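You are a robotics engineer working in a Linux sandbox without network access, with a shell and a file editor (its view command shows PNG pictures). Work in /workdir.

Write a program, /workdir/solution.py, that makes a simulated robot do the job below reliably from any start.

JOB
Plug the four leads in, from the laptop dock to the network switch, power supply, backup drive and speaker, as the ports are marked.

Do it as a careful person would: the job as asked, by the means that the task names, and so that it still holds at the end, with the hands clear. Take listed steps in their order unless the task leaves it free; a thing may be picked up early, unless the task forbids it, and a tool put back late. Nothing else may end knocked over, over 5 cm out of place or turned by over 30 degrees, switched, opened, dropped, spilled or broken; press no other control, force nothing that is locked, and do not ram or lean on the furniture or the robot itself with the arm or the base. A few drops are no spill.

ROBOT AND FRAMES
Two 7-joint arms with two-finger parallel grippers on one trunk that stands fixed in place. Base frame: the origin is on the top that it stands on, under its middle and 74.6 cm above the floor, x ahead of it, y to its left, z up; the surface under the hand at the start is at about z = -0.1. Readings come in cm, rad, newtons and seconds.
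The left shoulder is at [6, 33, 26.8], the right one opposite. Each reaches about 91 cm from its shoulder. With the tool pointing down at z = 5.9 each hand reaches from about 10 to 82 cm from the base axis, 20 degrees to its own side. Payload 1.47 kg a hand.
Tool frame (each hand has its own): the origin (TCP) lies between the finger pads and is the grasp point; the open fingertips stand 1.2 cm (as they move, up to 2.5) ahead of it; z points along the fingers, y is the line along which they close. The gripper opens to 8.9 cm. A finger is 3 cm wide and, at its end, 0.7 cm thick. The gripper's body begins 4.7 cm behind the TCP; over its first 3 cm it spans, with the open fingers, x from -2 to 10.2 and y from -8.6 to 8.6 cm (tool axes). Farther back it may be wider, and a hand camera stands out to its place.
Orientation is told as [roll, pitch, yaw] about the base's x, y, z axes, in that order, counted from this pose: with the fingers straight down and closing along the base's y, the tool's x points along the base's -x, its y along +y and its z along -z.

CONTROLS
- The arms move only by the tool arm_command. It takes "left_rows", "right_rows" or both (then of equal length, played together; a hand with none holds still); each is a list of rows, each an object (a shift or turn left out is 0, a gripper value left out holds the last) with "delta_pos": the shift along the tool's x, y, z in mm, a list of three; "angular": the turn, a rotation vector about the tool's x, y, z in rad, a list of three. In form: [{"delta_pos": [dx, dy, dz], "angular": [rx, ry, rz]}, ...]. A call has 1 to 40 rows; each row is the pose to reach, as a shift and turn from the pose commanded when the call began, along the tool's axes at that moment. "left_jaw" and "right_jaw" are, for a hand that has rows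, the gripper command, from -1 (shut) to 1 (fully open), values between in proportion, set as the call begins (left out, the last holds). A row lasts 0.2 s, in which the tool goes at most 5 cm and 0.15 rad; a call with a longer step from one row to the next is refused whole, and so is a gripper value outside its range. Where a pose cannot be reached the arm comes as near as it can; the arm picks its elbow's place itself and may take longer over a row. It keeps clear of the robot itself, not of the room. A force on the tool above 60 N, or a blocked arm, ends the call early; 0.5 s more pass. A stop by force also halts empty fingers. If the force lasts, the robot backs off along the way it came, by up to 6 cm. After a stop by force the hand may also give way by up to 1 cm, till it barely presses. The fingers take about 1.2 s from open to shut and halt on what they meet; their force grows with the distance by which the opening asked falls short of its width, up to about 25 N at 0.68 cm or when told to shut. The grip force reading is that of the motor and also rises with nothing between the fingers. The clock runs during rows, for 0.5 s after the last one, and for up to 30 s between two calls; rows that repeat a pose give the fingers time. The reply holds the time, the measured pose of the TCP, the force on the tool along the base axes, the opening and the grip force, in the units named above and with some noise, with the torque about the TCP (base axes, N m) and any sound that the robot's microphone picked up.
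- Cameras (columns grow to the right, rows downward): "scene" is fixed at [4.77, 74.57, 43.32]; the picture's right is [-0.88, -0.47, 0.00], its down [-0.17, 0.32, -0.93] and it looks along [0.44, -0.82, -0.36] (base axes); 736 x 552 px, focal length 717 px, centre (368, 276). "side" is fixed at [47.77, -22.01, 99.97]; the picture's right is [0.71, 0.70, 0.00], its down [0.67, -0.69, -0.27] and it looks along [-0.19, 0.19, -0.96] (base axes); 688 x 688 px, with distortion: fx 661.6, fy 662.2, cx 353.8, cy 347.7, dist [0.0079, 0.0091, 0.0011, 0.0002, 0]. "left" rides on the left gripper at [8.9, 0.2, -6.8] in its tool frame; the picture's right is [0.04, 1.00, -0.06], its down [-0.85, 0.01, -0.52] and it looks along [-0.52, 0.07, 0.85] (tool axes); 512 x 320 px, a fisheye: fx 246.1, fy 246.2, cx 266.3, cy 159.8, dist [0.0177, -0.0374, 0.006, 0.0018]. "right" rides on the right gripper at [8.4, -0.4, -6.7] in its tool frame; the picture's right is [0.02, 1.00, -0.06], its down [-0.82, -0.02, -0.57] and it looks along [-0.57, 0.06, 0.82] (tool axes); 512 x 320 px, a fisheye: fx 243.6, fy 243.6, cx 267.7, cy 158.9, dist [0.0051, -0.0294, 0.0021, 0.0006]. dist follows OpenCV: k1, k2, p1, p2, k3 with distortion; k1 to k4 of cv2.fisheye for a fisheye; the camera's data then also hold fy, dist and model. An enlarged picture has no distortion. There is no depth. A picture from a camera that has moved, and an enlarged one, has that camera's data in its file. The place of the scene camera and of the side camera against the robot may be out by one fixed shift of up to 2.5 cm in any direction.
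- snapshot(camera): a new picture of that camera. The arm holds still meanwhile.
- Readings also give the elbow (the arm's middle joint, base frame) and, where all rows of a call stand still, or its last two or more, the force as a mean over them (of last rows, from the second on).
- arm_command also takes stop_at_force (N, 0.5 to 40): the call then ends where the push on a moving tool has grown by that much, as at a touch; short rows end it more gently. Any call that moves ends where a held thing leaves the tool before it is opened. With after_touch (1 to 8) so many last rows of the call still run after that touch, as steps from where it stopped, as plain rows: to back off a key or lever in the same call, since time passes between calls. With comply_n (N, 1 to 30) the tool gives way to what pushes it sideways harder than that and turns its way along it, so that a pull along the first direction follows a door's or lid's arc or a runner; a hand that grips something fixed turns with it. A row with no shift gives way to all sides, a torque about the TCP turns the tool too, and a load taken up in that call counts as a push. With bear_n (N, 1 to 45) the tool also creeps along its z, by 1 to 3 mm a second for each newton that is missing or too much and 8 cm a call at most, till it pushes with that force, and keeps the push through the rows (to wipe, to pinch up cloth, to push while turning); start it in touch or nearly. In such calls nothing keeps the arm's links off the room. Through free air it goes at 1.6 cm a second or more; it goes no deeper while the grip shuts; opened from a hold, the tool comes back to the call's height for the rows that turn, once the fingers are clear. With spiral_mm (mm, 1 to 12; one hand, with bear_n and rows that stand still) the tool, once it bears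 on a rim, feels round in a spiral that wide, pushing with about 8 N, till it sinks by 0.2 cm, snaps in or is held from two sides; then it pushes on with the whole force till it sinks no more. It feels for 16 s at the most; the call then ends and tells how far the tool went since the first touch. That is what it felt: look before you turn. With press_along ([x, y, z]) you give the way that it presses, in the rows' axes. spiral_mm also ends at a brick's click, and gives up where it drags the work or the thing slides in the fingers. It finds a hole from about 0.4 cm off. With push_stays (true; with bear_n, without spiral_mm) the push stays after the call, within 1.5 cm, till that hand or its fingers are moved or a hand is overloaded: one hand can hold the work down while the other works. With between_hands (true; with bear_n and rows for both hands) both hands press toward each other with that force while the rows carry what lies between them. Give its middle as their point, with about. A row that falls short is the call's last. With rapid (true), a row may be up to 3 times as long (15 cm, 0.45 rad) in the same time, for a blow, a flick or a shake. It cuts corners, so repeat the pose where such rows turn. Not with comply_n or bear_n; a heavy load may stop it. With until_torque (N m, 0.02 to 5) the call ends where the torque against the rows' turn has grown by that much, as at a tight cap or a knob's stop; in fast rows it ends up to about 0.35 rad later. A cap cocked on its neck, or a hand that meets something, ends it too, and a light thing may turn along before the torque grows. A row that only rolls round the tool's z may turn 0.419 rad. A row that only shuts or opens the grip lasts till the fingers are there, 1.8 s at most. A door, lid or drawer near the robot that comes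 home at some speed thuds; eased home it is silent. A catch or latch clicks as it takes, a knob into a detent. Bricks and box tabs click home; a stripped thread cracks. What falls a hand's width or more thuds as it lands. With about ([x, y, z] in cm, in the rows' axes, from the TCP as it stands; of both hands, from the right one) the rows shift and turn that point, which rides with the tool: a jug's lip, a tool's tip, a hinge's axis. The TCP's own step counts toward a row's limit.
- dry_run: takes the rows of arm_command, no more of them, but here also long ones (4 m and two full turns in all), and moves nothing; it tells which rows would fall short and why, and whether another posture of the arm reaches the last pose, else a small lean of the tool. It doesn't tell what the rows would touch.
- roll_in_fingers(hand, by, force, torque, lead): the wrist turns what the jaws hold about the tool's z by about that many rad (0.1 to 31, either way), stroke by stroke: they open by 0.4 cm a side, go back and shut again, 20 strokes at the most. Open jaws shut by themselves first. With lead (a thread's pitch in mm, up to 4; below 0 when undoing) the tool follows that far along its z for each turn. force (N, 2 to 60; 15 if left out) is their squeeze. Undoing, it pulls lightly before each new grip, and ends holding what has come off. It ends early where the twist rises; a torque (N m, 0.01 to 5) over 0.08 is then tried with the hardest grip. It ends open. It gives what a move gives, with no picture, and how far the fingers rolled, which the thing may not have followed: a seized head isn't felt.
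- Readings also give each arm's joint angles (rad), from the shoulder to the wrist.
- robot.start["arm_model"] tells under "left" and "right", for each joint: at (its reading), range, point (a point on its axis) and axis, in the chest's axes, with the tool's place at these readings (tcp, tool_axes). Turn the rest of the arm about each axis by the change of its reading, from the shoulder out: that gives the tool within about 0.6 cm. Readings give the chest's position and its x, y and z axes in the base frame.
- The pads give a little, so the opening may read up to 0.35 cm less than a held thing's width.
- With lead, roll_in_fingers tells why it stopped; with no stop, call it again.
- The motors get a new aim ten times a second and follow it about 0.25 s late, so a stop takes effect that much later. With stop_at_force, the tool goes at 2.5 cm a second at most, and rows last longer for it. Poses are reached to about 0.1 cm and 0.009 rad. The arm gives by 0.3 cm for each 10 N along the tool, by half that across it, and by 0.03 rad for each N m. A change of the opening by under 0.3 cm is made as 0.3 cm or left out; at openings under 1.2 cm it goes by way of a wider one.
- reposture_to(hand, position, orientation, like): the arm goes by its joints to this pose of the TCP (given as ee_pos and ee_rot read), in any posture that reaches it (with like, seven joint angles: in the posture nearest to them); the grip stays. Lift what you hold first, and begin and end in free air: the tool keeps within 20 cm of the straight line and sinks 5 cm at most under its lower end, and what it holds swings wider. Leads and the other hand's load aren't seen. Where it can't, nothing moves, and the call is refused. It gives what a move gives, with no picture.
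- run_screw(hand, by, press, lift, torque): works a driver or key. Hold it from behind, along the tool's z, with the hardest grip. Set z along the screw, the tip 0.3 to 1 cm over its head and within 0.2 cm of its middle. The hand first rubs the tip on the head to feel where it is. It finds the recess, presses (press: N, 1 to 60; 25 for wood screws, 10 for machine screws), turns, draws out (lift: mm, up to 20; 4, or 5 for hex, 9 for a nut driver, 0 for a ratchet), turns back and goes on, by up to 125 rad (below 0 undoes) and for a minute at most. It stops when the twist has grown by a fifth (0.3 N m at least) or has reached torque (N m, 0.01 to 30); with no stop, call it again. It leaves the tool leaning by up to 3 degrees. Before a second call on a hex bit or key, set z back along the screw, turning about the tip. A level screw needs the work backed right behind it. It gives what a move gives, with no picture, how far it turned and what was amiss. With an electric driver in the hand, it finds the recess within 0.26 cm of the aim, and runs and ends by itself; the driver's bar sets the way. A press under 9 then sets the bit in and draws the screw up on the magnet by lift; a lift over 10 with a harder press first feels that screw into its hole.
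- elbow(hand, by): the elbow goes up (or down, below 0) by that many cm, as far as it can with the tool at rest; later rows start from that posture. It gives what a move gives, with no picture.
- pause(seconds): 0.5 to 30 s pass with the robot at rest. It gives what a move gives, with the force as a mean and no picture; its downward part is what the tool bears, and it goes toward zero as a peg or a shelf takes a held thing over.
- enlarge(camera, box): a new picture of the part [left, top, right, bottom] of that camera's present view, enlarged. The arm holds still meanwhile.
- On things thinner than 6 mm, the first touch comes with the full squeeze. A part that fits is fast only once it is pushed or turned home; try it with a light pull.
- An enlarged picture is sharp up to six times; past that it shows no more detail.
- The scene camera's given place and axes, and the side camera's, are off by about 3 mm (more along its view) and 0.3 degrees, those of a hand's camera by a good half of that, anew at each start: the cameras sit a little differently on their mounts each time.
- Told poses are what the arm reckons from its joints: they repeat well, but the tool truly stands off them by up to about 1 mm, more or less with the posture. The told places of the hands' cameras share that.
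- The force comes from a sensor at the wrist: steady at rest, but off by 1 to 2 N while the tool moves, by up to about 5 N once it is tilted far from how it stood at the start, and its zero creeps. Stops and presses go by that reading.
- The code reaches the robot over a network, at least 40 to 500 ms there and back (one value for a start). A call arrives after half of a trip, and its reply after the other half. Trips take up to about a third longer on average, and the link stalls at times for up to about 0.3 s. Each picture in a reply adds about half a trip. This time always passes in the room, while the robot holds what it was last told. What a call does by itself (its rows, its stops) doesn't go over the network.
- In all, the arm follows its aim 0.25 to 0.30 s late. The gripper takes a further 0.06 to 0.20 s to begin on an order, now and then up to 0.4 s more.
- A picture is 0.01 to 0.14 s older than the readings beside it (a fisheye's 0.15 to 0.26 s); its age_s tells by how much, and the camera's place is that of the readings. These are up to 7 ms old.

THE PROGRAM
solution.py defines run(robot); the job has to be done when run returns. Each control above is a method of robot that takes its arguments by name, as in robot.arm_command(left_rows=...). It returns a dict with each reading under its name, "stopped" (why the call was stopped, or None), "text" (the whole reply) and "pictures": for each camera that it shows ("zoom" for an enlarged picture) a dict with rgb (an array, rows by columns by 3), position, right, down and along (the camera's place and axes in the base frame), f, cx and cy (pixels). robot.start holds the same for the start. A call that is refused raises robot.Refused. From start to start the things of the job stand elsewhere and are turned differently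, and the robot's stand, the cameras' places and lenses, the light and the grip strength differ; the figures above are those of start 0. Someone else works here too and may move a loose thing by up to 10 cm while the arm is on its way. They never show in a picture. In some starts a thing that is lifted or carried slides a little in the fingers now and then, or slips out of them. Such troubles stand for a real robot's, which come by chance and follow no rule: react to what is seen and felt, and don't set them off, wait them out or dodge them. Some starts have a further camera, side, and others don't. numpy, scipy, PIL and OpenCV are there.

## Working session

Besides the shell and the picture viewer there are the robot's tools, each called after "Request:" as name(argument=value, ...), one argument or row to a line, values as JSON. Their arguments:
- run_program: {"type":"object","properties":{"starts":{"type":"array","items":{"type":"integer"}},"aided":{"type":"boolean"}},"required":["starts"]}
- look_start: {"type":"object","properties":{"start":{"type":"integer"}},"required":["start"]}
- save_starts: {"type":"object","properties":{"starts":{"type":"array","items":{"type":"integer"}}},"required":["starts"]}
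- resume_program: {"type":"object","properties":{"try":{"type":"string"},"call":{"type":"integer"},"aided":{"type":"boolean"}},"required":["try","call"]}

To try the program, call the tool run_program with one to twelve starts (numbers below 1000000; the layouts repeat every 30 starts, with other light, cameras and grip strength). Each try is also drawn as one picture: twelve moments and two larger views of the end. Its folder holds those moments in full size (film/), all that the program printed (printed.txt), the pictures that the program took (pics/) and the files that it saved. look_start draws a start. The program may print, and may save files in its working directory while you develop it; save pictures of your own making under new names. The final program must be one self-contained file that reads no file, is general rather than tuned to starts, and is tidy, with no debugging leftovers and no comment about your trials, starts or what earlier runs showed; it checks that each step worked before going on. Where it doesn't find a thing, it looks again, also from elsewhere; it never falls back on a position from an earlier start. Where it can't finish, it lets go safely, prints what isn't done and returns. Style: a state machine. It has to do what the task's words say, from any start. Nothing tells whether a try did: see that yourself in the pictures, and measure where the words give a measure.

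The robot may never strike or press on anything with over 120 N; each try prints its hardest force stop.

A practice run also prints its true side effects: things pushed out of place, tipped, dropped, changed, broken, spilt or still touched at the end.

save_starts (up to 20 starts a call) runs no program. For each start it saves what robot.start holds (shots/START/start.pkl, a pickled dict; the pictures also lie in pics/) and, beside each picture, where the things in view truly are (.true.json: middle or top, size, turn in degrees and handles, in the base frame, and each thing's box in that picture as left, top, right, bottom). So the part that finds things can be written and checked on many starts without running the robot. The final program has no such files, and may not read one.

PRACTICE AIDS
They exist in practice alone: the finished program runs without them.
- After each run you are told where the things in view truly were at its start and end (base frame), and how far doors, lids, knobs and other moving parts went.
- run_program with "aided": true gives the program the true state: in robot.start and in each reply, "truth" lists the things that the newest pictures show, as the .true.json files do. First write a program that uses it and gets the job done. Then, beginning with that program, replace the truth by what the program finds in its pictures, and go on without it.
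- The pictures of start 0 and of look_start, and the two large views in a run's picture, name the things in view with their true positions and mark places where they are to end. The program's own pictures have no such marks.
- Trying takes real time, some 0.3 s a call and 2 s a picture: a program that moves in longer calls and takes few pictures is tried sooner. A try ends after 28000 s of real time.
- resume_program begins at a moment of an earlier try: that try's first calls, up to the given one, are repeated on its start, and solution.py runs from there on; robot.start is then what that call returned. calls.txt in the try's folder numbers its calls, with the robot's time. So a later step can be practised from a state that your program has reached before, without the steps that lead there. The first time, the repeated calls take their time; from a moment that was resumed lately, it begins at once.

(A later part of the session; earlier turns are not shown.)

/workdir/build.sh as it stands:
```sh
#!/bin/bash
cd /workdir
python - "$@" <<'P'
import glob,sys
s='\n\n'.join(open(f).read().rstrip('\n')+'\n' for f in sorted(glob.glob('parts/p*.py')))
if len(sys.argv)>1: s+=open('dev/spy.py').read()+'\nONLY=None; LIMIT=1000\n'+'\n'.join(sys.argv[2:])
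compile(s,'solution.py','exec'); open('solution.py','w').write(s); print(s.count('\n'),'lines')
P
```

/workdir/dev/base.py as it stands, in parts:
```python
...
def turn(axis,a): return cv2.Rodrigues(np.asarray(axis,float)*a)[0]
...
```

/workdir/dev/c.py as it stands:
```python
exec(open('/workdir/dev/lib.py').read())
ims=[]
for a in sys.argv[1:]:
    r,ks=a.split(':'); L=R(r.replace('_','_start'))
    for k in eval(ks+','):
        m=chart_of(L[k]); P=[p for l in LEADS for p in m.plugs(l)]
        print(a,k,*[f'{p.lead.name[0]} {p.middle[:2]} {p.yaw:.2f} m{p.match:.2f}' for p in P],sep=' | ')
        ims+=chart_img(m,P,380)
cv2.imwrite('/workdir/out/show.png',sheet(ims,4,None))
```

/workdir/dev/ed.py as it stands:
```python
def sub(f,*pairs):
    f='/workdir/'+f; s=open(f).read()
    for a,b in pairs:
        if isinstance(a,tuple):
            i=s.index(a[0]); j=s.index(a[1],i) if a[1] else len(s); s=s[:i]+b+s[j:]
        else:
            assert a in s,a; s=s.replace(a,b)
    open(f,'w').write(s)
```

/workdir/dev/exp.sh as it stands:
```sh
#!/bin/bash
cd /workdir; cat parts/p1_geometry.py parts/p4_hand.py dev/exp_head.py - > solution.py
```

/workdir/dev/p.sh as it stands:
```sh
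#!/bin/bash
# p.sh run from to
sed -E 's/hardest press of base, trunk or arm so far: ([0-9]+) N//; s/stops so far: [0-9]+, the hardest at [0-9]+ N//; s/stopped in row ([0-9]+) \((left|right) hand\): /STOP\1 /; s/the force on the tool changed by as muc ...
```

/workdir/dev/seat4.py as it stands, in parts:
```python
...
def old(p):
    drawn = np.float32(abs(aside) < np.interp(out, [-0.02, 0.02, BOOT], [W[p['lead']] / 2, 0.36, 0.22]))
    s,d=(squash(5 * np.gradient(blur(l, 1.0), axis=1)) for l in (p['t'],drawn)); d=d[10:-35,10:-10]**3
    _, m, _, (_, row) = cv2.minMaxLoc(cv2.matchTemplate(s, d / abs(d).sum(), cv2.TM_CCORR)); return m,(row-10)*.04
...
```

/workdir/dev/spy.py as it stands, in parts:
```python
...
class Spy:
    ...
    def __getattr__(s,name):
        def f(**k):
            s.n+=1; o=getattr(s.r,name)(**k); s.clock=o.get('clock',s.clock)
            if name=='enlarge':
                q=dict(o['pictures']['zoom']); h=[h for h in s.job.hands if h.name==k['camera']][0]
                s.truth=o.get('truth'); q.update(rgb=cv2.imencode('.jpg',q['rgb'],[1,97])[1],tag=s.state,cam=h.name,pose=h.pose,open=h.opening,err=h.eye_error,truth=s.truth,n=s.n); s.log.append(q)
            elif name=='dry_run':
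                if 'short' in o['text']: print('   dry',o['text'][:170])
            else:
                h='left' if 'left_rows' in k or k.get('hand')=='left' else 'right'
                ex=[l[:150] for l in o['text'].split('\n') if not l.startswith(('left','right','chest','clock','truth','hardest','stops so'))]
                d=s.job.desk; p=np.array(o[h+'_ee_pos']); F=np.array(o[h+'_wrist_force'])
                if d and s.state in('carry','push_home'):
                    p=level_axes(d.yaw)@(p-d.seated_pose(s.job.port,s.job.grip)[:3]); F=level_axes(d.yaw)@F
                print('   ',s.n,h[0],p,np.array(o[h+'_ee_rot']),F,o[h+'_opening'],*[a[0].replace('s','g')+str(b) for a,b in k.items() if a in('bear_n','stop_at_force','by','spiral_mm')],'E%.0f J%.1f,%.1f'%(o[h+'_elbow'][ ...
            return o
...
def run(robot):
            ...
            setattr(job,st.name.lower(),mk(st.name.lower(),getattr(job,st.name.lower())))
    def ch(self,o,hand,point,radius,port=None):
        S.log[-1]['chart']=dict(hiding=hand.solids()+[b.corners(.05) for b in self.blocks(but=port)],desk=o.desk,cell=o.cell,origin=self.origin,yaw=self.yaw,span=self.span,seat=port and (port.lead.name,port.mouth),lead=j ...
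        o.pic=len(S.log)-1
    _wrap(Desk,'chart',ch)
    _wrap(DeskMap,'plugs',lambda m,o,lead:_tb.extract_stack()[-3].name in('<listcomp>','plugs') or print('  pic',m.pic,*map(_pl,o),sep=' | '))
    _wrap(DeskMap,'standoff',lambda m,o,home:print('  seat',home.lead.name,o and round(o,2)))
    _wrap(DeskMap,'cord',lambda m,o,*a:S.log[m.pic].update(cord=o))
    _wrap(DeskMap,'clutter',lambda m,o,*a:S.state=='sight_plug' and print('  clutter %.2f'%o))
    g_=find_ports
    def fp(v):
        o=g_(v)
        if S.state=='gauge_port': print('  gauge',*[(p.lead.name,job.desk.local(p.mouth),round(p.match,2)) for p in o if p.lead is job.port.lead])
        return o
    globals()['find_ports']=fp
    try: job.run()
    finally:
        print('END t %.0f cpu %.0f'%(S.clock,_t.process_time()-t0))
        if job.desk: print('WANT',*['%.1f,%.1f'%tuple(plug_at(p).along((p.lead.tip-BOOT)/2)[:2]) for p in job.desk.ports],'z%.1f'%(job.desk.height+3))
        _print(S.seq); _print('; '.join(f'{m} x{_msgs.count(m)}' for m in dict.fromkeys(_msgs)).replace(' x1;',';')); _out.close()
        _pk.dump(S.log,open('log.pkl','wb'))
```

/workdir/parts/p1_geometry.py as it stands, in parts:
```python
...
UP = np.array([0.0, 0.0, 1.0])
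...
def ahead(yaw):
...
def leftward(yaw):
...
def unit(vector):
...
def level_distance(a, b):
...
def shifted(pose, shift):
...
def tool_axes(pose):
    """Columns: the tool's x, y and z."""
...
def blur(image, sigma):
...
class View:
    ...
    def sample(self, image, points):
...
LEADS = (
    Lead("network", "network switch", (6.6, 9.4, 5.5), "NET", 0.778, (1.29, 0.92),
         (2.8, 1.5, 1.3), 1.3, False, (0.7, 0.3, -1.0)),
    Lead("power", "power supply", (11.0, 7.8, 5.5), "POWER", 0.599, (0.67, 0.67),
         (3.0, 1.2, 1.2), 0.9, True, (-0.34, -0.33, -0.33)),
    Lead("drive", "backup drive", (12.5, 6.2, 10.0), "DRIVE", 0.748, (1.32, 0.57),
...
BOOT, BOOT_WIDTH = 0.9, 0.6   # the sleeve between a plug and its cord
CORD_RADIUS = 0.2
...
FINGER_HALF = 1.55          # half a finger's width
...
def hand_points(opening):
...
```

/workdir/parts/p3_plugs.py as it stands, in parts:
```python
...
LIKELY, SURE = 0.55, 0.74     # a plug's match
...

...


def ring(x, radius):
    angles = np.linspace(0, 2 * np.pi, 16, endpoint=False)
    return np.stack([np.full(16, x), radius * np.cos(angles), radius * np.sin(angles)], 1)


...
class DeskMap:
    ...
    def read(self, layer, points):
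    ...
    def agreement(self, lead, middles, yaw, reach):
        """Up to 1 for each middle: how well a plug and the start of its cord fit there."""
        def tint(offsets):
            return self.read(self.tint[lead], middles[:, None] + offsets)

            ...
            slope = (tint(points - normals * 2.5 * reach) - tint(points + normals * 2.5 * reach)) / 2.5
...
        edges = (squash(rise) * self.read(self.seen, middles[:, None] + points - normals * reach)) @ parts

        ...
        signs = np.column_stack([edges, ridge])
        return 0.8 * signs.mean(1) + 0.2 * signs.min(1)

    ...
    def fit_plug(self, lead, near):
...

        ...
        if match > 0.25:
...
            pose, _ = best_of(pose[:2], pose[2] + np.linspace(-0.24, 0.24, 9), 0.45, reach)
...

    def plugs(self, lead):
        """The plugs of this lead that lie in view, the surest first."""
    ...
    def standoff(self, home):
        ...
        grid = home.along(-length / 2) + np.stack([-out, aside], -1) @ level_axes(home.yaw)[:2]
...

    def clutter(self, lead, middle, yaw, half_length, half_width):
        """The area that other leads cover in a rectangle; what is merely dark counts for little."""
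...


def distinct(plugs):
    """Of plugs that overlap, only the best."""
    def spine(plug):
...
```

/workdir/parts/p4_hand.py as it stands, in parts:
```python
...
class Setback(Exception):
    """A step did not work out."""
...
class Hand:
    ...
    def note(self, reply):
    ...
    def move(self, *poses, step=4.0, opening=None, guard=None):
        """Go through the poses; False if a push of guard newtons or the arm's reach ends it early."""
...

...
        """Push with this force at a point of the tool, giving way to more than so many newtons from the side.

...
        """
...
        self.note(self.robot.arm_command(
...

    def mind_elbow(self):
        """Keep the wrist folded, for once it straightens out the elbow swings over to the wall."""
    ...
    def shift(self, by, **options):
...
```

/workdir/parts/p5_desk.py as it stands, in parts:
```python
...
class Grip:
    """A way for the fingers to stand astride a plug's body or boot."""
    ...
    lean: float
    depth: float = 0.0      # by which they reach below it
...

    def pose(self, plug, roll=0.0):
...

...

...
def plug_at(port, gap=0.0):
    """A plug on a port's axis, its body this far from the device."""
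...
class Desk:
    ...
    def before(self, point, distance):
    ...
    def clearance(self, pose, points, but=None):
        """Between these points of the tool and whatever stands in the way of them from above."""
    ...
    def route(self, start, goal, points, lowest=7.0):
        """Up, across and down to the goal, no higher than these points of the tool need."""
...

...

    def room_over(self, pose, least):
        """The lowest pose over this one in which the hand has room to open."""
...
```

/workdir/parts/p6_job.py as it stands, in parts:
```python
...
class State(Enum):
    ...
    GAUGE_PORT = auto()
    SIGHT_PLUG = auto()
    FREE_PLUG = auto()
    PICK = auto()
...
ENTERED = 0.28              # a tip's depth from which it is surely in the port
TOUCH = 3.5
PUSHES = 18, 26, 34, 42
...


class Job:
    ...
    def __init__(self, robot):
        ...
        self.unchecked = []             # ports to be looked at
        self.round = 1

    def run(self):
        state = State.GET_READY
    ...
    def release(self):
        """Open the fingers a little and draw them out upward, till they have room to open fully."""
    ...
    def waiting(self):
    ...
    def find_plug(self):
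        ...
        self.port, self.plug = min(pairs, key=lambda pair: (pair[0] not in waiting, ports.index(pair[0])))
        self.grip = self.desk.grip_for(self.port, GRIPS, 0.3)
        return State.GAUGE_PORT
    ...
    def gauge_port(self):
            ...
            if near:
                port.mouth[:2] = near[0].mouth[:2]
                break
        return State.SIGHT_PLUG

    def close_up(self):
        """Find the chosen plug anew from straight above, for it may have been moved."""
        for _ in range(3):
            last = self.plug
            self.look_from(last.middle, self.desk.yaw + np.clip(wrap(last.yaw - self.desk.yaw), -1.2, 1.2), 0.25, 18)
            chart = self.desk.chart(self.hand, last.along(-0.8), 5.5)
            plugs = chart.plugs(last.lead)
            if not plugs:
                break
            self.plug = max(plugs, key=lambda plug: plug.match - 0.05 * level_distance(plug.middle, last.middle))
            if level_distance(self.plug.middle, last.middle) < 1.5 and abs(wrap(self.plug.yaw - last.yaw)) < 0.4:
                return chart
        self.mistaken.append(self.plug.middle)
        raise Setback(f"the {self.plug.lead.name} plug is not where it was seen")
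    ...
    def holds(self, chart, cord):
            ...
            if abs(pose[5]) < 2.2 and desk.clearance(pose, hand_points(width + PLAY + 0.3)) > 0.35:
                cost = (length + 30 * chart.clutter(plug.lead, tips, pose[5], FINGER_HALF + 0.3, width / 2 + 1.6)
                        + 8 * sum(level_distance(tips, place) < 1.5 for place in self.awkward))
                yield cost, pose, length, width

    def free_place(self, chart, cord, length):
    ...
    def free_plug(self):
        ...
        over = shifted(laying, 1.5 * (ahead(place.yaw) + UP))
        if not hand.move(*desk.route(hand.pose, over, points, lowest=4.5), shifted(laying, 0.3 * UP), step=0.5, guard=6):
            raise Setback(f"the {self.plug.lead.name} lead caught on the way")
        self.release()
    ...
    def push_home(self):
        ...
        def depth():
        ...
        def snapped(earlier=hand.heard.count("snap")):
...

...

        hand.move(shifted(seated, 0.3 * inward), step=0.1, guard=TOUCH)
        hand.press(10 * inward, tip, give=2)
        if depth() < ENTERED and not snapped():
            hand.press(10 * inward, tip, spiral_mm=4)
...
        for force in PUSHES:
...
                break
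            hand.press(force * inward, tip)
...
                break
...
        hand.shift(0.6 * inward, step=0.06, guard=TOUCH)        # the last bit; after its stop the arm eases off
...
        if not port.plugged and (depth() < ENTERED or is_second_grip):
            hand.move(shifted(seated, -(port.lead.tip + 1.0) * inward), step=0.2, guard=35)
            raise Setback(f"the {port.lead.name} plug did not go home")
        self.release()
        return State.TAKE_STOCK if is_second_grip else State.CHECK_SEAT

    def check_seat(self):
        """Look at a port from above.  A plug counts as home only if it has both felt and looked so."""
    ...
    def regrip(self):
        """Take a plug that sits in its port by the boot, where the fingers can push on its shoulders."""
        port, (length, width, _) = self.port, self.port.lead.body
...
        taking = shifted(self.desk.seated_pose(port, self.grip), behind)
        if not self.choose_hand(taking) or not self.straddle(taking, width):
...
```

```bash
cd /workdir && python - <<'E'
import sys; sys.path.insert(0,'dev')
from ed import sub
sub('parts/p3_plugs.py',
("K1,K2,K3,K4=2.5,0.3,0.2,1.4\n",""),
("rise = K1 * abs(rise - slope) + K2 * rise","rise = 2.5 * abs(rise - slope) + 0.3 * rise"),
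("(1 - K3) * signs.mean(1) + K3 * signs.min(1)","0.8 * signs.mean(1) + 0.2 * signs.min(1)"),
("reach = K4 * self.cell","reach = 1.4 * self.cell"),
("def ring(x, radius):",'''def crisp_edges(image, faint):
    """Two layers that tell the direction of the image's sharp edges, whichever side is the brighter."""
    detail = np.atleast_3d(blur(image, 0.6) - blur(image, 1.5))
    doubled = ((np.gradient(detail, axis=0) + 1j * np.gradient(detail, axis=1)) ** 2).mean(2)
    doubled /= abs(doubled) + faint ** 2
    return np.float32(np.dstack([doubled.real, doubled.imag]))


def ring(x, radius):'''),
(("        drawn = np.float32(abs(aside) <","    def clutter("),'''        half_width = np.interp(out, [-0.02, 0.02, BOOT - 0.02, BOOT + 0.02], [width / 2, 0.37, 0.28, CORD_RADIUS])
        drawn = crisp_edges(np.clip((half_width - abs(aside)) / step + 0.5, 0, 1), 0.3)[10:-42, 10:-10]
        seen = crisp_edges(np.log(self.view.sample(self.view.rgb, grid) + 12), 0.025)
        _, match, _, (_, row) = cv2.minMaxLoc(cv2.matchTemplate(seen, drawn, cv2.TM_CCOEFF_NORMED))
        return (row - 10) * step if match > 0.19 else None

'''))
sub('parts/p5_desk.py',
("""    depth: float = 0.0      # by which they reach below it
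""","""    depth: float = 0.0      # by which they reach below it
    is_firm: bool = True
"""),
("GRIPS = Grip(0.5, 0.0), Grip(1.15, 0.0), Grip(3.1, 0.1)      # the later ones for taller devices",
"""# For a plug on the desk, and for one that sits in its port.  The later ones suit taller devices.
GRIPS = Grip(0.5, 0.0), Grip(1.3, 0.0), Grip(2.95, 0.07, is_firm=False)
SECOND_GRIPS = Grip(3.0, 0.13, 0.6), Grip(2.8, 0.25, 1.1)"""),
(("    def grip_for(self, port):","    def room_over"),'''    def grip_for(self, port, grips, room):
        """The first of these grips that leaves so much room between the hand and the port's device."""
        return max(grips, key=lambda grip: min(self.clearance(grip.pose(plug_at(port)), hand_points(1.5), port), room))

'''))
sub('parts/p4_hand.py',
(("    def press(self","    def mind_elbow"),'''    def press(self, force, point, give=30, leans=(0,) * 7, **options):
        """Push with this force at a point of the tool, giving way to more than so many newtons from the side.

        Meanwhile the wrist leans back about that point by each of the leans in turn.
        """
        rows = [{"delta_pos": [0, 0, 0], "angular": [0, -lean, 0]} for lean in leans]
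        self.note(self.robot.arm_command(
            **{self.name + "_rows": rows}, bear_n=round(np.linalg.norm(force), 1), comply_n=give, about=point.tolist(),
            press_along=(unit(force) @ tool_axes(self.pose)).tolist(), **options))

'''))
sub('parts/p6_job.py',
("PUSHES = 18, 26, 34, 42\n","""PUSHES = 18, 26, 34, 42
ROCKING = 0.04, 0.08, 0.11, 0.14, 0.16, 0.14, 0.11, 0.08, 0.04, 0, -0.04, -0.04, 0, 0
"""),
("self.desk.grip_for(self.port)","self.desk.grip_for(self.port, GRIPS, 0.3)"),
(("        hand.move(shifted(seated, 0.3 * inward), step=0.1","    def check_seat"),'''        def can_push():
            return self.grip.is_firm and hand.opening > 0.4 and ENTERED < depth() < port.lead.tip + 1.0

        hand.move(shifted(seated, 0.3 * inward), step=0.1, guard=TOUCH)
        hand.press(10 * inward, tip, give=2)
        if depth() < ENTERED and not snapped():
            hand.press(10 * inward, tip, spiral_mm=4)
        if not self.grip.is_firm and not snapped() and ENTERED < depth() < port.lead.tip - 0.7:
            hand.press(10 * inward, tip, leans=ROCKING)
        for force in PUSHES:
            if not can_push():
                break
            hand.press(force * inward, tip)
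            if force > PUSHES[0] and can_push() and not snapped() and not port.plugged:
                hand.press((force - 8) * inward, tip, leans=ROCKING)         # frees a plug that is held askew
            if snapped() or port.plugged and force > port.push:
                port.push = force
                break
        port.plugged |= snapped()
        hand.shift(0.6 * inward, step=0.06, guard=TOUCH)        # the last bit; after its stop the arm eases off
        is_second_grip = self.grip in SECOND_GRIPS
        if not port.plugged and (depth() < ENTERED or is_second_grip):
            hand.move(shifted(seated, -(port.lead.tip + 1.0) * inward), step=0.2, guard=35)
            raise Setback(f"the {port.lead.name} plug did not go home")
        self.release()
        return State.TAKE_STOCK if is_second_grip else State.CHECK_SEAT

'''),
("""        port, (length, width, _) = self.port, self.port.lead.body
        self.grip = Grip(length, 0.13, 0.6)
        behind = self.plug.front - port.mouth - 0.25 * ahead(port.yaw)
""","""        port, (length, width, _) = self.port, self.port.lead.body
        self.grip = self.desk.grip_for(port, SECOND_GRIPS, 1.2)
        behind = self.plug.front - port.mouth - (length + 0.15 - self.grip.gap) * ahead(port.yaw)
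"""))
E
./build.sh; python dev/c.py 021_82:50,66,82,130 2>&1 | tail -3
```

```text
1342 lines
021_82:50,66,82,130 | 66 | p [41.24 14.05] -1.29 m0.83 | p [42.16 22.68] 3.01 m0.61 | s [42.77 -1.05] -1.01 m0.82
021_82:50,66,82,130 | 82 | p [38.14 14.9 ] -1.54 m0.57 | s [42.78 -1.04] -1.01 m0.82
021_82:50,66,82,130 | 130 | p [46.25 10.51] -1.35 m0.69 | p [43.92 20.61] 2.04 m0.61 | s [42.87 -0.95] -1.01 m0.82
```

View /workdir/out/show.png

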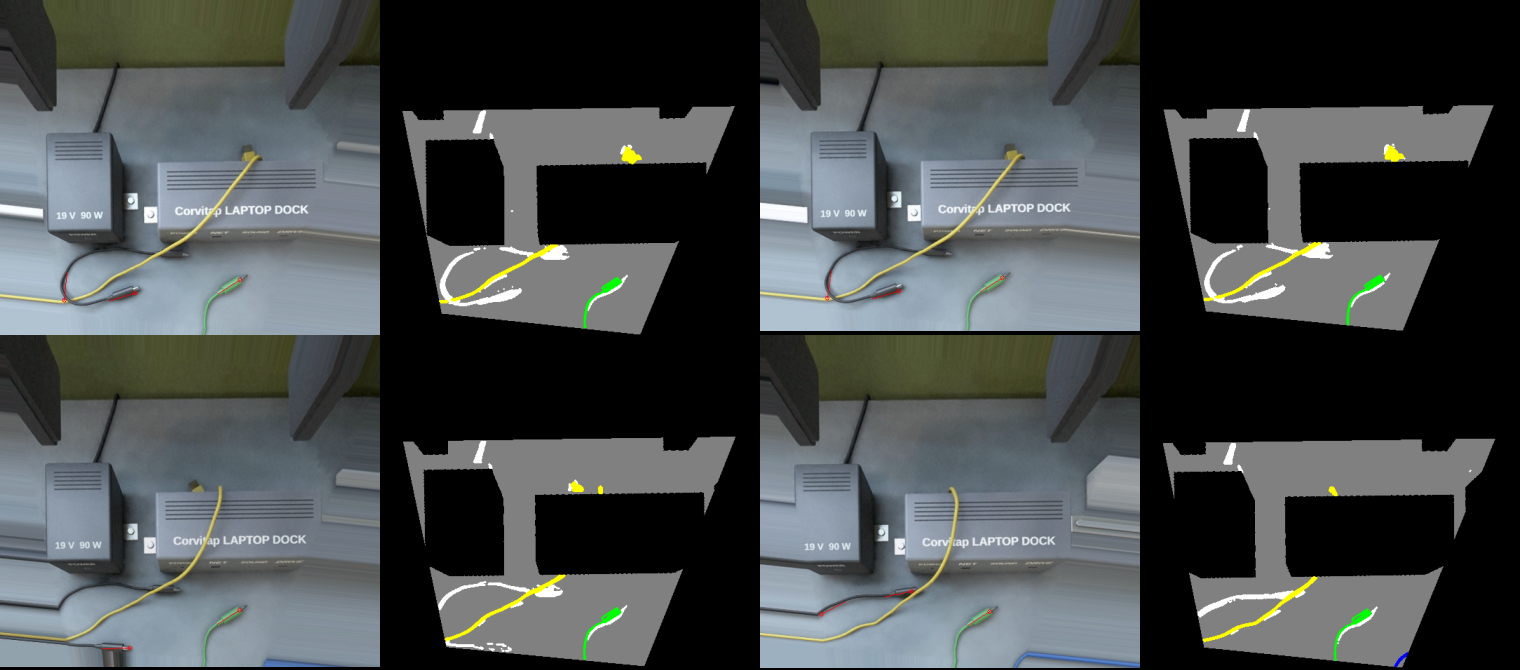

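```bash
cd /workdir && f(){ sed -E 's/ E-?[0-9]+ J[-0-9.,]+//; s/\[-?0\. +-?0\. /[/' | cut -c1-120; }; dev/p.sh 021_82 | awk '/== free_plug call (117|158|245|331) /{c=1} /== take_stock/{c=0} c' | grep -v -E " 8\.[89]|^ pic" | f | head -60; python dev/c.py 021_62:131,150,169,197 2>&1 | tail -4 | cut -c1-200
```

```text
== free_plug call 117 t 184 pic 50 network laptop dock
 122 l [46.67 10.32 8.08] [-0. -0.01 -1.07] [ 0. 0.3 -0.1] 1.68 
 123 l [46.67 10.32 8.08] [-0. -0.01 -1.07] [0.1 0.1 0. ] 1.68 
 124 l [46.68 10.43 3.07] [ 0. 0. -1.07] [-0.2 -0.2 -0.2] 1.68 g7.0 
 125 l [46.66 10.42 2.7 ] [ 0. 0. -1.07] [-0.4 0.1 1.3] 1.68 g3.5 STOP7 touch
free_plug: the fingers came down on something
== recover call 125 t 199 pic 51 network laptop dock
 126 l [46.62 10.45 7.7 ] [ 0. 0. -1.07] [ 0.1 -0.2 -0.2] 1.68 
== free_plug call 158 t 247 pic 66 network laptop dock
 163 l [43.94 15.25 8.08] [ 0. 0. -1.03] [-0.3 0. -0.2] 1.68 
 164 l [43.95 15.25 8.09] [ 0. 0. -1.03] [ 0. 0.1 -0.2] 1.68 
 165 l [43.98 15.29 3.11] [ 0. 0. -1.03] [-0.2 0. -0.4] 1.68 g7.0 
 166 l [44.02 15.33 2.32] [ 0. 0. -1.03] [ 0. -0.1 0.4] 1.68 g3.5 STOP11 touch
 167 l [44.01 15.35 2.43] [ 0. 0. -1.03] [-0.3 0.1 -0.4] 1.68 
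 168 l [44.01 15.35 2.43] [ 0. 0. -1.03] [-0.1 0.1 -0.3] 0.31 
 169 l [37.38 18.45 3.38] [ 0. 0. -1.19] [-0.2 -0.1 2.4] 0.31 g6 STOP27 touch
free_plug: the network lead caught on the way
== recover call 169 t 271 pic 67 network laptop dock
 170 l [44.03 15.31 2.48] [-1.02] [ 0. -0.1 -0.2] 0.31 g6 
 171 l [44.03 15.31 2.48] [-1.02] [-0.2 -0.4 -0.2] 1.51 
 172 l [44.01 15.28 7.52] [-1.02] [-0.3 0.1 -0.3] 1.51 
== free_plug call 245 t 391 pic 98 network laptop dock
 250 l [44.29 13.12 8.09] [ 0. 0. -1.08] [-0.1 0.1 -0.6] 1.63 
 251 l [44.3 13.12 8.11] [ 0. 0. -1.08] [ 0.1 0.4 -0.6] 1.63 
 252 l [44.36 13.11 2.99] [ 0. 0. -1.08] [-0.1 0.1 -0.6] 1.63 g7.0 
 253 l [44.34 13.15 2.33] [ 0. 0. -1.08] [-0.4 0.4 0. ] 1.63 g3.5 STOP11 touch
 254 l [44.33 13.16 2.42] [ 0. 0. -1.08] [-0.1 0.4 -0.5] 1.63 
 255 l [44.33 13.16 2.41] [ 0. 0. -1.08] [-0.1 0.3 -0.3] 0.31 
 256 l [34.27 15.12 3.22] [ 0. 0. -0.79] [ 0.2 0. -0.1] 0.31 g6 STOP33 touch
free_plug: the network lead caught on the way
== recover call 256 t 417 pic 99 network laptop dock
 257 l [44.39 13.24 2.7 ] [-0.01 0.01 -1.07] [-0.4 0.2 1. ] 0.31 g6 
 258 l [44.33 13.15 2.68] [-0.01 0. -1.07] [-1.1 0.5 2.6] 1.51 
 259 l [44.34 13.26 7.65] [-0.01 0. -1.07] [-0.3 0. -0.2] 1.51 
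== free_plug call 331 t 535 pic 130 network laptop dock
 336 l [43.58 11.74 7.11] [ 0. -0. -0.93] [ 0.1 0.2 -0.6] 1.68 
 337 l [43.59 11.73 7.12] [ 0. -0. -0.93] [ 0.1 0.1 -0.4] 1.68 
 338 l [43.66 11.82 3.02] [ 0. -0. -0.93] [-0.3 -0.1 -0.1] 1.68 g7.0 
 339 l [43.64 11.82 2.32] [ 0. -0. -0.93] [-0.3 0.5 0.1] 1.68 g3.5 STOP10 touch
 340 l [43.65 11.82 2.32] [ 0. -0. -0.93] [ 0. 0.3 -0.4] 1.68 
 341 l [43.66 11.81 2.43] [ 0. -0. -0.93] [ 0.1 0. -0.3] 0.36 
 342 l [34.04 13.36 2.66] [-0.78] [ 0.2 -0.1 -0.3] 0.36 g6 
 343 l [34.04 13.36 2.66] [-0.78] [-0.1 0.1 -0.3] 1.56 
 344 l [34.06 13.35 7.68] [ 0. 0. -0.78] [ 0.2 0.3 -0.8] 1.56 
021_62:131,150,169,197 | 131 | p [35.65  9.07] -1.64 m0.62
021_62:131,150,169,197 | 150 | p [41.79  3.77] -0.15 m0.62 | p [36.61  6.54] 2.38 m0.60
021_62:131,150,169,197 | 169 | p [43.3   3.11] -0.26 m0.66 | p [35.92  8.81] -1.63 m0.62
021_62:131,150,169,197 | 197 | p [38.4   4.63] -0.87 m0.74 | p [43.52  3.53] -0.19 m0.59
```

View /workdir/out/show.png

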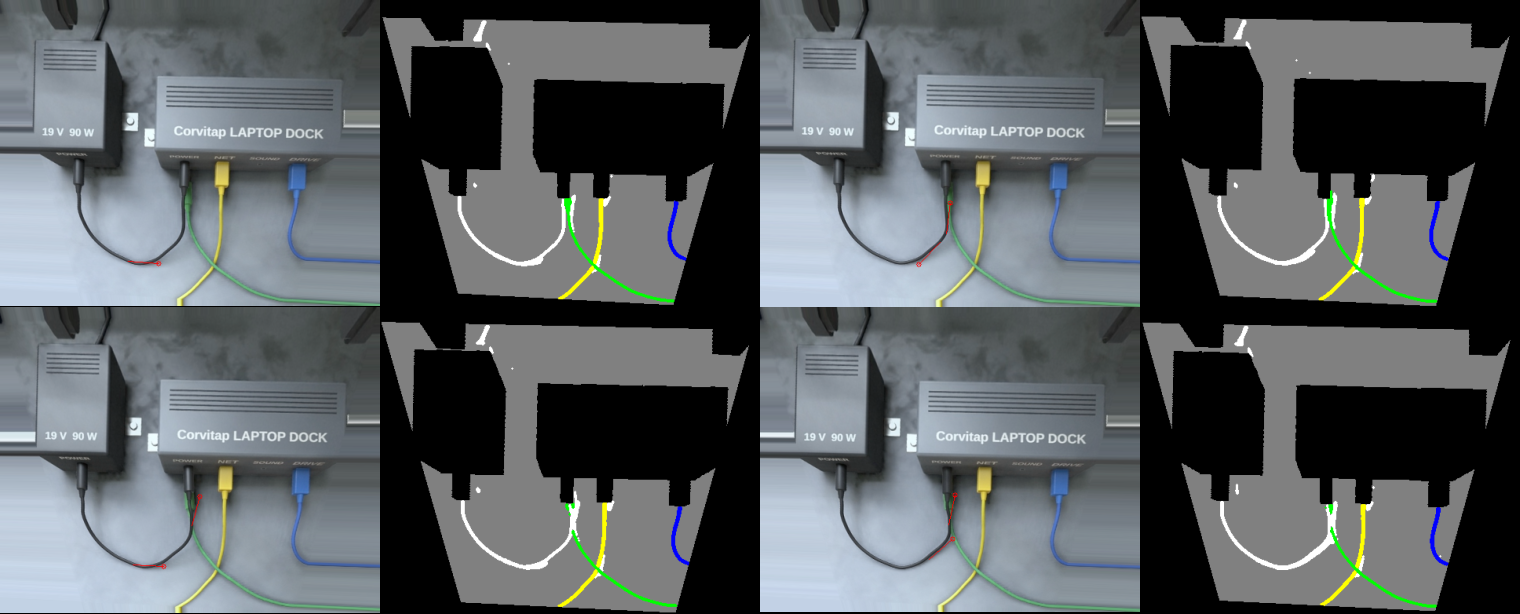

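```bash
cd /workdir && python - <<'E'
import sys; sys.path.insert(0,'dev')
from ed import sub
sub('parts/p3_plugs.py',
(("    def clutter(","def distinct"),'''    def clutter(self, lead, middle, yaw, half_length, half_width, dark=0.03):
        """The area that other leads cover in a rectangle; what is dark may be a shadow and counts for less."""
        along, across = np.meshgrid(np.arange(-half_length, half_length, 0.1), np.arange(-half_width, half_width, 0.1))
        points = middle + along[..., None] * ahead(yaw) + across[..., None] * leftward(yaw)
        return 0.01 * sum(self.read(self.mask[other], points).sum() * (dark if other.is_black else 1)
                          for other in LEADS if other is not lead)


'''))
sub('parts/p6_job.py',
("""                cost = (length + 30 * chart.clutter(plug.lead, tips, pose[5], FINGER_HALF + 0.3, width / 2 + 1.6)
                        + 8 * sum(level_distance(tips, place) < 1.5 for place in self.awkward))
                yield cost, pose, length, width
""","""                clutter = chart.clutter(plug.lead, tips, pose[5], FINGER_HALF + 0.3, width / 2 + 1.6, dark=0.3)
                failures = sum(level_distance(tips, place) < 1.5 for place in self.awkward)
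                yield length + 30 * clutter + 8 * failures, pose, length, width
"""),
("""        if not hand.move(*desk.route(hand.pose, over, points, lowest=4.5), shifted(laying, 0.3 * UP), step=0.5, guard=6):
""","""        way = desk.route(hand.pose, over, points, 4.5 if self.plug.match else 18.0)     # it may lie behind a device
        if not hand.move(*way, shifted(laying, 0.3 * UP), step=0.5, guard=8):
"""),
("""        self.round = 1

""","""        self.brought_forward = []       # leads that lay in another one's way
        self.round = 1

"""),
("""                port.mouth[:2] = near[0].mouth[:2]
                break
        return State.SIGHT_PLUG
""","""                port.mouth[:2] = near[0].mouth[:2]
                break
        return State.CHECK_BELOW

    def check_below(self):
        \"\"\"A lead with a plug on the desk below this port goes first, or it would be boxed in.\"\"\"
        below = self.desk.before(self.port.mouth, 3)
        others = {port.lead for port in self.waiting()} - {self.port.lead, *self.brought_forward}
        chart = others and self.desk.chart(self.hand, below, 7)
        for lead in LEADS:
            if lead in others and any(plug.match > SURE and level_distance(plug.middle, below) < 4
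                                      for plug in chart.plugs(lead)):
                self.brought_forward.append(lead)
                self.desk.ports.sort(key=lambda port: port.lead is not lead)
                return State.FIND_PLUG
        return State.SIGHT_PLUG
"""),
("    SIGHT_PLUG = auto()\n","    CHECK_BELOW = auto()\n    SIGHT_PLUG = auto()\n"))
sub('dev/spy.py',("for p in job.desk.ports],'z","for p in sorted(job.desk.ports,key=lambda p:LEADS.index(p.lead))],'z"),
("if a in('bear_n','stop_at_force','by','spiral_mm')],","if a in('bear_n','stop_at_force','by','spiral_mm')],'ROCK'*('bear_n' in k and len(k[h+'_rows'])>7),"))
E
./build.sh dev LIMIT=1400
```

```text
1433 lines
```

Request:
run_program(
  starts=[82,62,88,89,77,70],
  aided=true,
)

```text
start 82: the program crashed; ended at 61 s after 47 calls; force stops 0; side effects: none; picture: runs/026_start82/film.png
truly, at the start (base frame, cm): network lead middle [45.2, 6.7, 2.5]; network plug middle [60.4, -3.9, 0.5], turned -62.0 degrees; network plug middle [46.6, 24.4, 0.5], turned -65.0 degrees; power lead middle [36.7, 11.0, 0.4]; power plug middle [46.4, 4.0, 0.4], turned -121.0 degrees; power plug middle [40.7, 13.4, 0.5], turned -123.0 degrees; drive lead middle [31.8, -10.6, 0.1]; drive plug middle [39.7, -12.3, 0.3], turned -155.0 degrees; drive plug middle [32.3, -21.2, 0.3], turned -150.0 degrees; sound lead middle [31.1, -13.4, 0.1]; sound plug middle [43.0, -1.3, 0.4], turned -148.0 degrees; sound plug middle [41.5, -27.1, 0.4], turned -68.0 degrees
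truly, at the end (base frame, cm): network lead middle [45.2, 6.7, 2.5]; network plug middle [60.4, -3.9, 0.5], turned -62.0 degrees; network plug middle [46.6, 24.4, 0.5], turned -65.0 degrees; power lead middle [36.7, 11.0, 0.4]; power plug middle [46.4, 4.0, 0.4], turned -121.0 degrees; power plug middle [40.7, 13.4, 0.5], turned -123.0 degrees; drive lead middle [31.8, -10.6, 0.1]; drive plug middle [39.7, -12.3, 0.3], turned -155.0 degrees; drive plug middle [32.3, -21.2, 0.3], turned -150.0 degrees; sound lead middle [31.1, -13.4, 0.1]; sound plug middle [43.0, -1.3, 0.4], turned -148.0 degrees; sound plug middle [41.5, -27.1, 0.4], turned -68.0 degrees
F
END t 61 cpu 17; WANT 47.7,1.9 47.3,32.8 47.5,5.8 47.2,18.3 47.5,-7.3 47.7,-19.7 47.9,-2.9 48.2,-34.1 z3.0 x1
Traceback (most recent call last):
  File "solution.py", line 1426, in run
    try: job.run()
         ~~~~~~~^^
  File "solution.py", line 942, in run
    state = getattr(self, state.name.lower())()
  File "solution.py", line 1402, in f
    o=g()
  File "solution.py", line 1232, in free_plug
    holds = sorted(self.holds(chart, cord), key=lambda hold: hold[0])
  File "solution.py", line 1203, in holds
    clutter = chart.clutter(plug.lead, tips, pose[5], FINGER_HALF + 0.3, width / 2 + 1.6, dark=0.3)
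  File "solution.py", line 1390, in f
    o=g(self,*a,**k); after(self,o,*a,**k); return o
                      ~~~~~^^^^^^^^^^^^^^^
TypeError: run.<locals>.<lambda>() got an unexpected keyword argument 'dark'

start 62: the program crashed; ended at 108 s after 68 calls; force stops 0; side effects: none; picture: runs/026_start62/film.png
truly, at the start (base frame, cm): network lead middle [30.0, 16.3, 0.0]; network plug middle [42.0, 0.2, 0.4], turned -92.0 degrees; network plug middle [43.2, 31.5, 0.4], turned -92.0 degrees; power lead middle [26.1, 10.4, 0.3]; power plug middle [33.2, 6.4, 0.3], turned -109.0 degrees; power plug middle [34.4, 13.4, 0.3], turned -70.0 degrees; drive lead middle [36.0, -15.0, 0.0]; drive plug middle [41.2, -14.4, 0.2], turned -139.0 degrees; drive plug middle [43.5, -21.1, 0.2], turned -93.0 degrees; sound lead middle [32.8, -15.1, 0.0]; sound plug middle [45.1, 3.8, 0.3], turned -91.0 degrees; sound plug middle [43.1, -29.9, 0.3], turned -50.0 degrees
truly, at the end (base frame, cm): network lead middle [30.0, 16.3, 0.0]; network plug middle [42.0, 0.2, 0.4], turned -92.0 degrees; network plug middle [43.2, 31.5, 0.4], turned -92.0 degrees; power lead middle [26.1, 10.4, 0.3]; power plug middle [33.2, 6.4, 0.3], turned -109.0 degrees; power plug middle [34.4, 13.4, 0.3], turned -70.0 degrees; drive lead middle [36.0, -15.0, 0.0]; drive plug middle [41.2, -14.4, 0.2], turned -139.0 degrees; drive plug middle [43.5, -21.1, 0.2], turned -93.0 degrees; sound lead middle [31.6, -18.6, 0.4]; sound plug middle [46.3, -4.5, 2.8], turned -91.0 degrees; sound plug middle [43.1, -29.9, 0.3], turned -51.0 degrees
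.sF
END t 108 cpu 15; WANT 46.2,-0.1 46.8,30.7 45.9,4.2 46.3,16.6 45.6,-8.9 45.4,-21.3 46.1,-4.6 45.4,-35.8 z2.8 x1
Traceback (most recent call last):
  File "solution.py", line 1426, in run
    try: job.run()
         ~~~~~~~^^
  File "solution.py", line 942, in run
    state = getattr(self, state.name.lower())()
  File "solution.py", line 1402, in f
    o=g()
  File "solution.py", line 1232, in free_plug
    holds = sorted(self.holds(chart, cord), key=lambda hold: hold[0])
  File "solution.py", line 1203, in holds
    clutter = chart.clutter(plug.lead, tips, pose[5], FINGER_HALF + 0.3, width / 2 + 1.6, dark=0.3)
  File "solution.py", line 1390, in f
    o=g(self,*a,**k); after(self,o,*a,**k); return o
                      ~~~~~^^^^^^^^^^^^^^^
TypeError: run.<locals>.<lambda>() got an unexpected keyword argument 'dark'

start 88: the program crashed; ended at 387 s after 203 calls; force stops 0; side effects: none; picture: runs/026_start88/film.png
truly, at the start (base frame, cm): network lead middle [26.1, 18.6, 0.3]; network plug middle [25.9, -2.2, 0.7], turned -137.0 degrees; network plug middle [45.9, 26.1, 0.5], turned -86.0 degrees; power lead middle [35.7, 17.7, 0.1]; power plug middle [37.0, 7.5, 0.5], turned -127.0 degrees; power plug middle [45.9, 19.3, 0.5], turned -123.0 degrees; drive lead middle [25.0, -12.8, 0.1]; drive plug middle [33.1, -7.3, 0.4], turned -101.0 degrees; drive plug middle [31.5, -17.2, 0.4], turned -71.0 degrees; sound lead middle [19.5, -13.4, 0.2]; sound plug middle [28.1, 4.5, 0.5], turned -89.0 degrees; sound plug middle [35.7, -25.1, 0.5], turned -84.0 degrees
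truly, at the end (base frame, cm): network lead middle [35.6, 16.5, 0.8]; network plug middle [45.0, -0.5, 2.9], turned -99.0 degrees; network plug middle [50.0, 30.4, 2.9], turned -99.0 degrees; power lead middle [39.1, 11.3, 2.0]; power plug middle [45.4, 3.9, 2.9], turned -99.0 degrees; power plug middle [47.4, 16.1, 2.9], turned -99.0 degrees; drive lead middle [35.0, -14.3, 1.8]; drive plug middle [43.3, -9.1, 2.9], turned -99.0 degrees; drive plug middle [41.3, -21.4, 2.9], turned -99.0 degrees; sound lead middle [22.5, -13.1, 0.1]; sound plug middle [35.0, 3.9, 0.5], turned -84.0 degrees; sound plug middle [35.7, -25.2, 0.5], turned -83.0 degrees
.n.n.p.p.d.dF
END t 387 cpu 31; WANT 44.8,-0.5 49.8,30.4 45.3,3.9 47.2,16.1 43.1,-9.1 41.2,-21.4 44.2,-4.9 39.2,-35.7 z3.0 x1
Traceback (most recent call last):
  File "solution.py", line 1426, in run
    try: job.run()
         ~~~~~~~^^
  File "solution.py", line 942, in run
    state = getattr(self, state.name.lower())()
  File "solution.py", line 1402, in f
    o=g()
  File "solution.py", line 1232, in free_plug
    holds = sorted(self.holds(chart, cord), key=lambda hold: hold[0])
  File "solution.py", line 1203, in holds
    clutter = chart.clutter(plug.lead, tips, pose[5], FINGER_HALF + 0.3, width / 2 + 1.6, dark=0.3)
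  File "solution.py", line 1390, in f
    o=g(self,*a,**k); after(self,o,*a,**k); return o
                      ~~~~~^^^^^^^^^^^^^^^
TypeError: run.<locals>.<lambda>() got an unexpected keyword argument 'dark'

start 89: the program crashed; ended at 193 s after 111 calls; force stops 0; side effects: none; picture: runs/026_start89/film.png
truly, at the start (base frame, cm): network lead middle [20.5, 19.1, -0.2]; network plug middle [31.7, -0.5, 0.1], turned -119.0 degrees; network plug middle [34.1, 33.0, 0.1], turned -92.0 degrees; power lead middle [35.0, 24.1, -0.3]; power plug middle [39.2, 15.3, 0.1], turned -114.0 degrees; power plug middle [44.3, 26.6, 0.1], turned -114.0 degrees; drive lead middle [26.3, 3.7, -0.3]; drive plug middle [35.2, 7.5, 0.0], turned -106.0 degrees; drive plug middle [31.7, -4.4, 0.0], turned -106.0 degrees; sound lead middle [22.8, -7.3, -0.2]; sound plug middle [41.7, 5.4, 0.1], turned -115.0 degrees; sound plug middle [28.7, -23.1, 0.1], turned -115.0 degrees
truly, at the end (base frame, cm): network lead middle [20.7, 18.5, -0.2]; network plug middle [31.4, -1.7, 0.2], turned -119.0 degrees; network plug middle [34.1, 33.0, 0.1], turned -92.0 degrees; power lead middle [35.0, 24.1, -0.3]; power plug middle [39.2, 15.3, 0.1], turned -114.0 degrees; power plug middle [44.3, 26.6, 0.1], turned -114.0 degrees; drive lead middle [26.3, 3.7, -0.3]; drive plug middle [35.2, 7.6, 0.0], turned -106.0 degrees; drive plug middle [31.7, -4.4, 0.0], turned -106.0 degrees; sound lead middle [26.5, -12.9, 0.5]; sound plug middle [42.3, -0.9, 2.5], turned -104.0 degrees; sound plug middle [34.9, -31.4, 2.4], turned -103.0 degrees
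.s.sRsF
END t 193 cpu 18; WANT 43.2,3.5 50.2,33.4 43.9,7.8 46.8,19.8 40.8,-4.9 37.7,-17.2 42.2,-0.8 34.7,-31.3 z2.6 x1
Traceback (most recent call last):
  File "solution.py", line 1426, in run
    try: job.run()
         ~~~~~~~^^
  File "solution.py", line 942, in run
    state = getattr(self, state.name.lower())()
  File "solution.py", line 1402, in f
    o=g()
  File "solution.py", line 1232, in free_plug
    holds = sorted(self.holds(chart, cord), key=lambda hold: hold[0])
  File "solution.py", line 1203, in holds
    clutter = chart.clutter(plug.lead, tips, pose[5], FINGER_HALF + 0.3, width / 2 + 1.6, dark=0.3)
  File "solution.py", line 1390, in f
    o=g(self,*a,**k); after(self,o,*a,**k); return o
                      ~~~~~^^^^^^^^^^^^^^^
TypeError: run.<locals>.<lambda>() got an unexpected keyword argument 'dark'

start 77: the program crashed; ended at 58 s after 44 calls; force stops 0; side effects: none; picture: runs/026_start77/film.png
truly, at the start (base frame, cm): network lead middle [19.2, 14.3, 0.2]; network plug middle [29.9, -1.4, 0.6], turned -115.0 degrees; network plug middle [34.9, 27.1, 0.6], turned -95.0 degrees; power lead middle [31.0, 17.4, 0.2]; power plug middle [28.8, 7.4, 0.5], turned -159.0 degrees; power plug middle [39.1, 14.4, 0.5], turned -129.0 degrees; drive lead middle [27.4, -15.3, 0.2]; drive plug middle [37.6, -8.4, 0.4], turned -72.0 degrees; drive plug middle [30.9, -21.9, 0.4], turned -99.0 degrees; sound lead middle [18.8, -30.4, 0.2]; sound plug middle [17.4, -7.6, 0.5], turned -16.0 degrees; sound plug middle [33.4, -40.1, 0.5], turned -65.0 degrees
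truly, at the end (base frame, cm): network lead middle [19.2, 14.3, 0.2]; network plug middle [29.9, -1.4, 0.6], turned -115.0 degrees; network plug middle [34.9, 27.1, 0.6], turned -95.0 degrees; power lead middle [31.0, 17.4, 0.2]; power plug middle [28.8, 7.4, 0.5], turned -159.0 degrees; power plug middle [39.1, 14.4, 0.5], turned -129.0 degrees; drive lead middle [27.4, -15.3, 0.2]; drive plug middle [37.6, -8.4, 0.4], turned -72.0 degrees; drive plug middle [30.9, -21.9, 0.4], turned -99.0 degrees; sound lead middle [18.8, -30.4, 0.2]; sound plug middle [17.4, -7.6, 0.5], turned -16.0 degrees; sound plug middle [33.4, -40.1, 0.5], turned -65.0 degrees
F
END t 58 cpu 14; WANT 39.4,-5.4 42.1,25.9 39.4,-1.1 40.4,11.3 38.5,-14.2 37.5,-26.6 39.0,-10.1 36.8,-41.1 z3.1 x1
Traceback (most recent call last):
  File "solution.py", line 1426, in run
    try: job.run()
         ~~~~~~~^^
  File "solution.py", line 942, in run
    state = getattr(self, state.name.lower())()
  File "solution.py", line 1402, in f
    o=g()
  File "solution.py", line 1232, in free_plug
    holds = sorted(self.holds(chart, cord), key=lambda hold: hold[0])
  File "solution.py", line 1203, in holds
    clutter = chart.clutter(plug.lead, tips, pose[5], FINGER_HALF + 0.3, width / 2 + 1.6, dark=0.3)
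  File "solution.py", line 1390, in f
    o=g(self,*a,**k); after(self,o,*a,**k); return o
                      ~~~~~^^^^^^^^^^^^^^^
TypeError: run.<locals>.<lambda>() got an unexpected keyword argument 'dark'

start 70: the program crashed; ended at 101 s after 55 calls; force stops 0; side effects: none; picture: runs/026_start70/film.png
truly, at the start (base frame, cm): network lead middle [29.9, 23.6, -0.6]; network plug middle [29.6, 9.6, -0.2], turned -84.0 degrees; network plug middle [49.0, 27.3, -0.2], turned -167.0 degrees; power lead middle [34.8, 20.1, -0.6]; power plug middle [38.3, 10.5, -0.3], turned -124.0 degrees; power plug middle [42.4, 20.1, -0.3], turned -146.0 degrees; drive lead middle [22.3, -18.0, -0.6]; drive plug middle [28.9, -7.1, -0.4], turned -46.0 degrees; drive plug middle [28.0, -25.4, -0.4], turned -82.0 degrees; sound lead middle [17.9, -15.9, -0.6]; sound plug middle [28.1, 2.6, -0.3], turned -91.0 degrees; sound plug middle [31.0, -35.2, -0.3], turned -136.0 degrees
truly, at the end (base frame, cm): network lead middle [35.7, 19.8, -0.2]; network plug middle [42.5, 0.4, 2.1], turned -105.0 degrees; network plug middle [49.0, 27.3, -0.2], turned -165.0 degrees; power lead middle [34.8, 20.1, -0.6]; power plug middle [38.3, 10.5, -0.3], turned -124.0 degrees; power plug middle [42.4, 20.1, -0.3], turned -146.0 degrees; drive lead middle [22.3, -18.0, -0.6]; drive plug middle [28.9, -7.1, -0.4], turned -46.0 degrees; drive plug middle [28.0, -25.4, -0.4], turned -82.0 degrees; sound lead middle [17.9, -15.9, -0.6]; sound plug middle [28.1, 2.6, -0.3], turned -91.0 degrees; sound plug middle [31.0, -35.2, -0.3], turned -136.0 degrees
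.nF
END t 100 cpu 10; WANT 42.4,0.4 50.1,30.2 43.2,4.6 46.3,16.6 39.6,-8.3 36.6,-20.1 41.2,-3.9 33.3,-34.1 z2.2 x1
Traceback (most recent call last):
  File "solution.py", line 1426, in run
    try: job.run()
         ~~~~~~~^^
  File "solution.py", line 942, in run
    state = getattr(self, state.name.lower())()
  File "solution.py", line 1402, in f
    o=g()
  File "solution.py", line 1232, in free_plug
    holds = sorted(self.holds(chart, cord), key=lambda hold: hold[0])
  File "solution.py", line 1203, in holds
    clutter = chart.clutter(plug.lead, tips, pose[5], FINGER_HALF + 0.3, width / 2 + 1.6, dark=0.3)
  File "solution.py", line 1390, in f
    o=g(self,*a,**k); after(self,o,*a,**k); return o
                      ~~~~~^^^^^^^^^^^^^^^
TypeError: run.<locals>.<lambda>() got an unexpected keyword argument 'dark'
```

```bash
cd /workdir && sed -i "s/_wrap(DeskMap,'clutter',lambda m,o,\*a:/_wrap(DeskMap,'clutter',lambda m,o,*a,**k:/" dev/spy.py && ./build.sh dev LIMIT=1400; dev/p.sh 026_89 | awk '/== push_home.*speaker/{c=1} /== take_stock/{c=0} c' | cut -c1-125
```

```text
1433 lines
== push_home call 78 t 135 pic 28 sound speaker
 79 r [-0.77 0. -0. ] [ 0. -0.07 -0.24] [-0.02 0.1 -0.1 ] 0.72 g3.5 E-23 J2.6,-0.6 STOP18 touch
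 80 r [-0.34 0.05 -0.03] [ 0. -0.05 -0.24] [-10.27 -0.94 0.8 ] 0.72 b10.0 E-22 J2.6,-0.6
 81 r [-0.19 0.02 -0.03] [ 0. -0.06 -0.24] [ 1.21 -0.32 -1.5 ] 0.72 g3.5 E-23 J2.6,-0.6 STOP6 touch
 82 r [-0.28 0.03 -0.05] [ 0.01 -0.07 -0.24] [ 0.14 -0.17 0. ] 1.88 E-23 J2.6,-0.6
 83 r [-0.26 0.05 4.97] [ 0.01 -0.07 -0.24] [ 0.02 -0.1 0.2 ] 1.88 E-21 J2.6,-0.8
== check_seat call 83 t 147 pic 28 sound speaker
 84 r [ 37.37 -31.52 17.93] [ 0. -0.01 -0.24] [ 0. -0.3 0.1] 8.83 E-21 J2.2,-1.1
 seat sound 0.4
== regrip call 85 t 149 pic 29 sound speaker
 87 r [ 30.44 -29.97 6.66] [-0.31 -0.23 -0.16] [0.3 0.4 0.5] 2.23 E-12 J2.6,-0.6
 88 r [ 30.46 -29.96 6.67] [-0.31 -0.23 -0.16] [0.4 0.3 0.7] 2.23 E-12 J2.6,-0.6
 89 r [ 30.64 -29.93 3.57] [-0.31 -0.24 -0.16] [0.4 0.3 0.8] 2.23 g7.0 E-12 J2.6,-0.5
 90 r [ 30.63 -29.94 3.56] [-0.31 -0.24 -0.16] [0.4 0.1 0.8] 0.6 E-12 J2.6,-0.5
== push_home call 90 t 159 pic 29 sound speaker
 91 r [-0.51 0.02 -0.06] [-0.31 -0.24 -0.16] [-0.26 0.24 0.9 ] 0.6 g3.5 E-12 J2.6,-0.5 STOP4 touch
 92 r [-0.49 -0.05 -0.13] [-0.31 -0.23 -0.16] [-9.6 0.97 0.6 ] 0.6 b10.0 E-12 J2.6,-0.5
 93 r [-0.46 -0.05 -0.15] [-0.31 -0.22 -0.16] [-19.68 1.42 3.6 ] 0.6 b18.0 E-12 J2.6,-0.6
 94 r [-0.43 -0.07 -0.16] [-0.31 -0.21 -0.16] [-26.68 2.71 2.4 ] 0.6 b26.0 E-12 J2.6,-0.6
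 95 r [-0.28 -0.09 -0.23] [-0.31 -0.22 -0.16] [-16.49 0.54 0.9 ] 0.6 b18.0 ROCK E-12 J2.6,-0.5
 96 r [ 0.43 -0.1 -0.26] [-0.31 -0.21 -0.16] [-31.36 3.33 3.7 ] 0.68 b34.0 E-12 J2.6,-0.6 heard: snap
 97 r [ 0.44 -0.08 -0.24] [-0.31 -0.21 -0.16] [-0.77 0.64 1.8 ] 0.68 g3.5 E-12 J2.6,-0.6 STOP4 touch
 98 r [ 0.44 -0.08 -0.24] [-0.31 -0.21 -0.16] [-0.12 0.07 0.6 ] 1.88 E-12 J2.6,-0.6
 99 r [ 0.45 -0.09 4.74] [-0.31 -0.21 -0.16] [-0.19 0.37 0.5 ] 1.88 E-12 J2.6,-0.7
```

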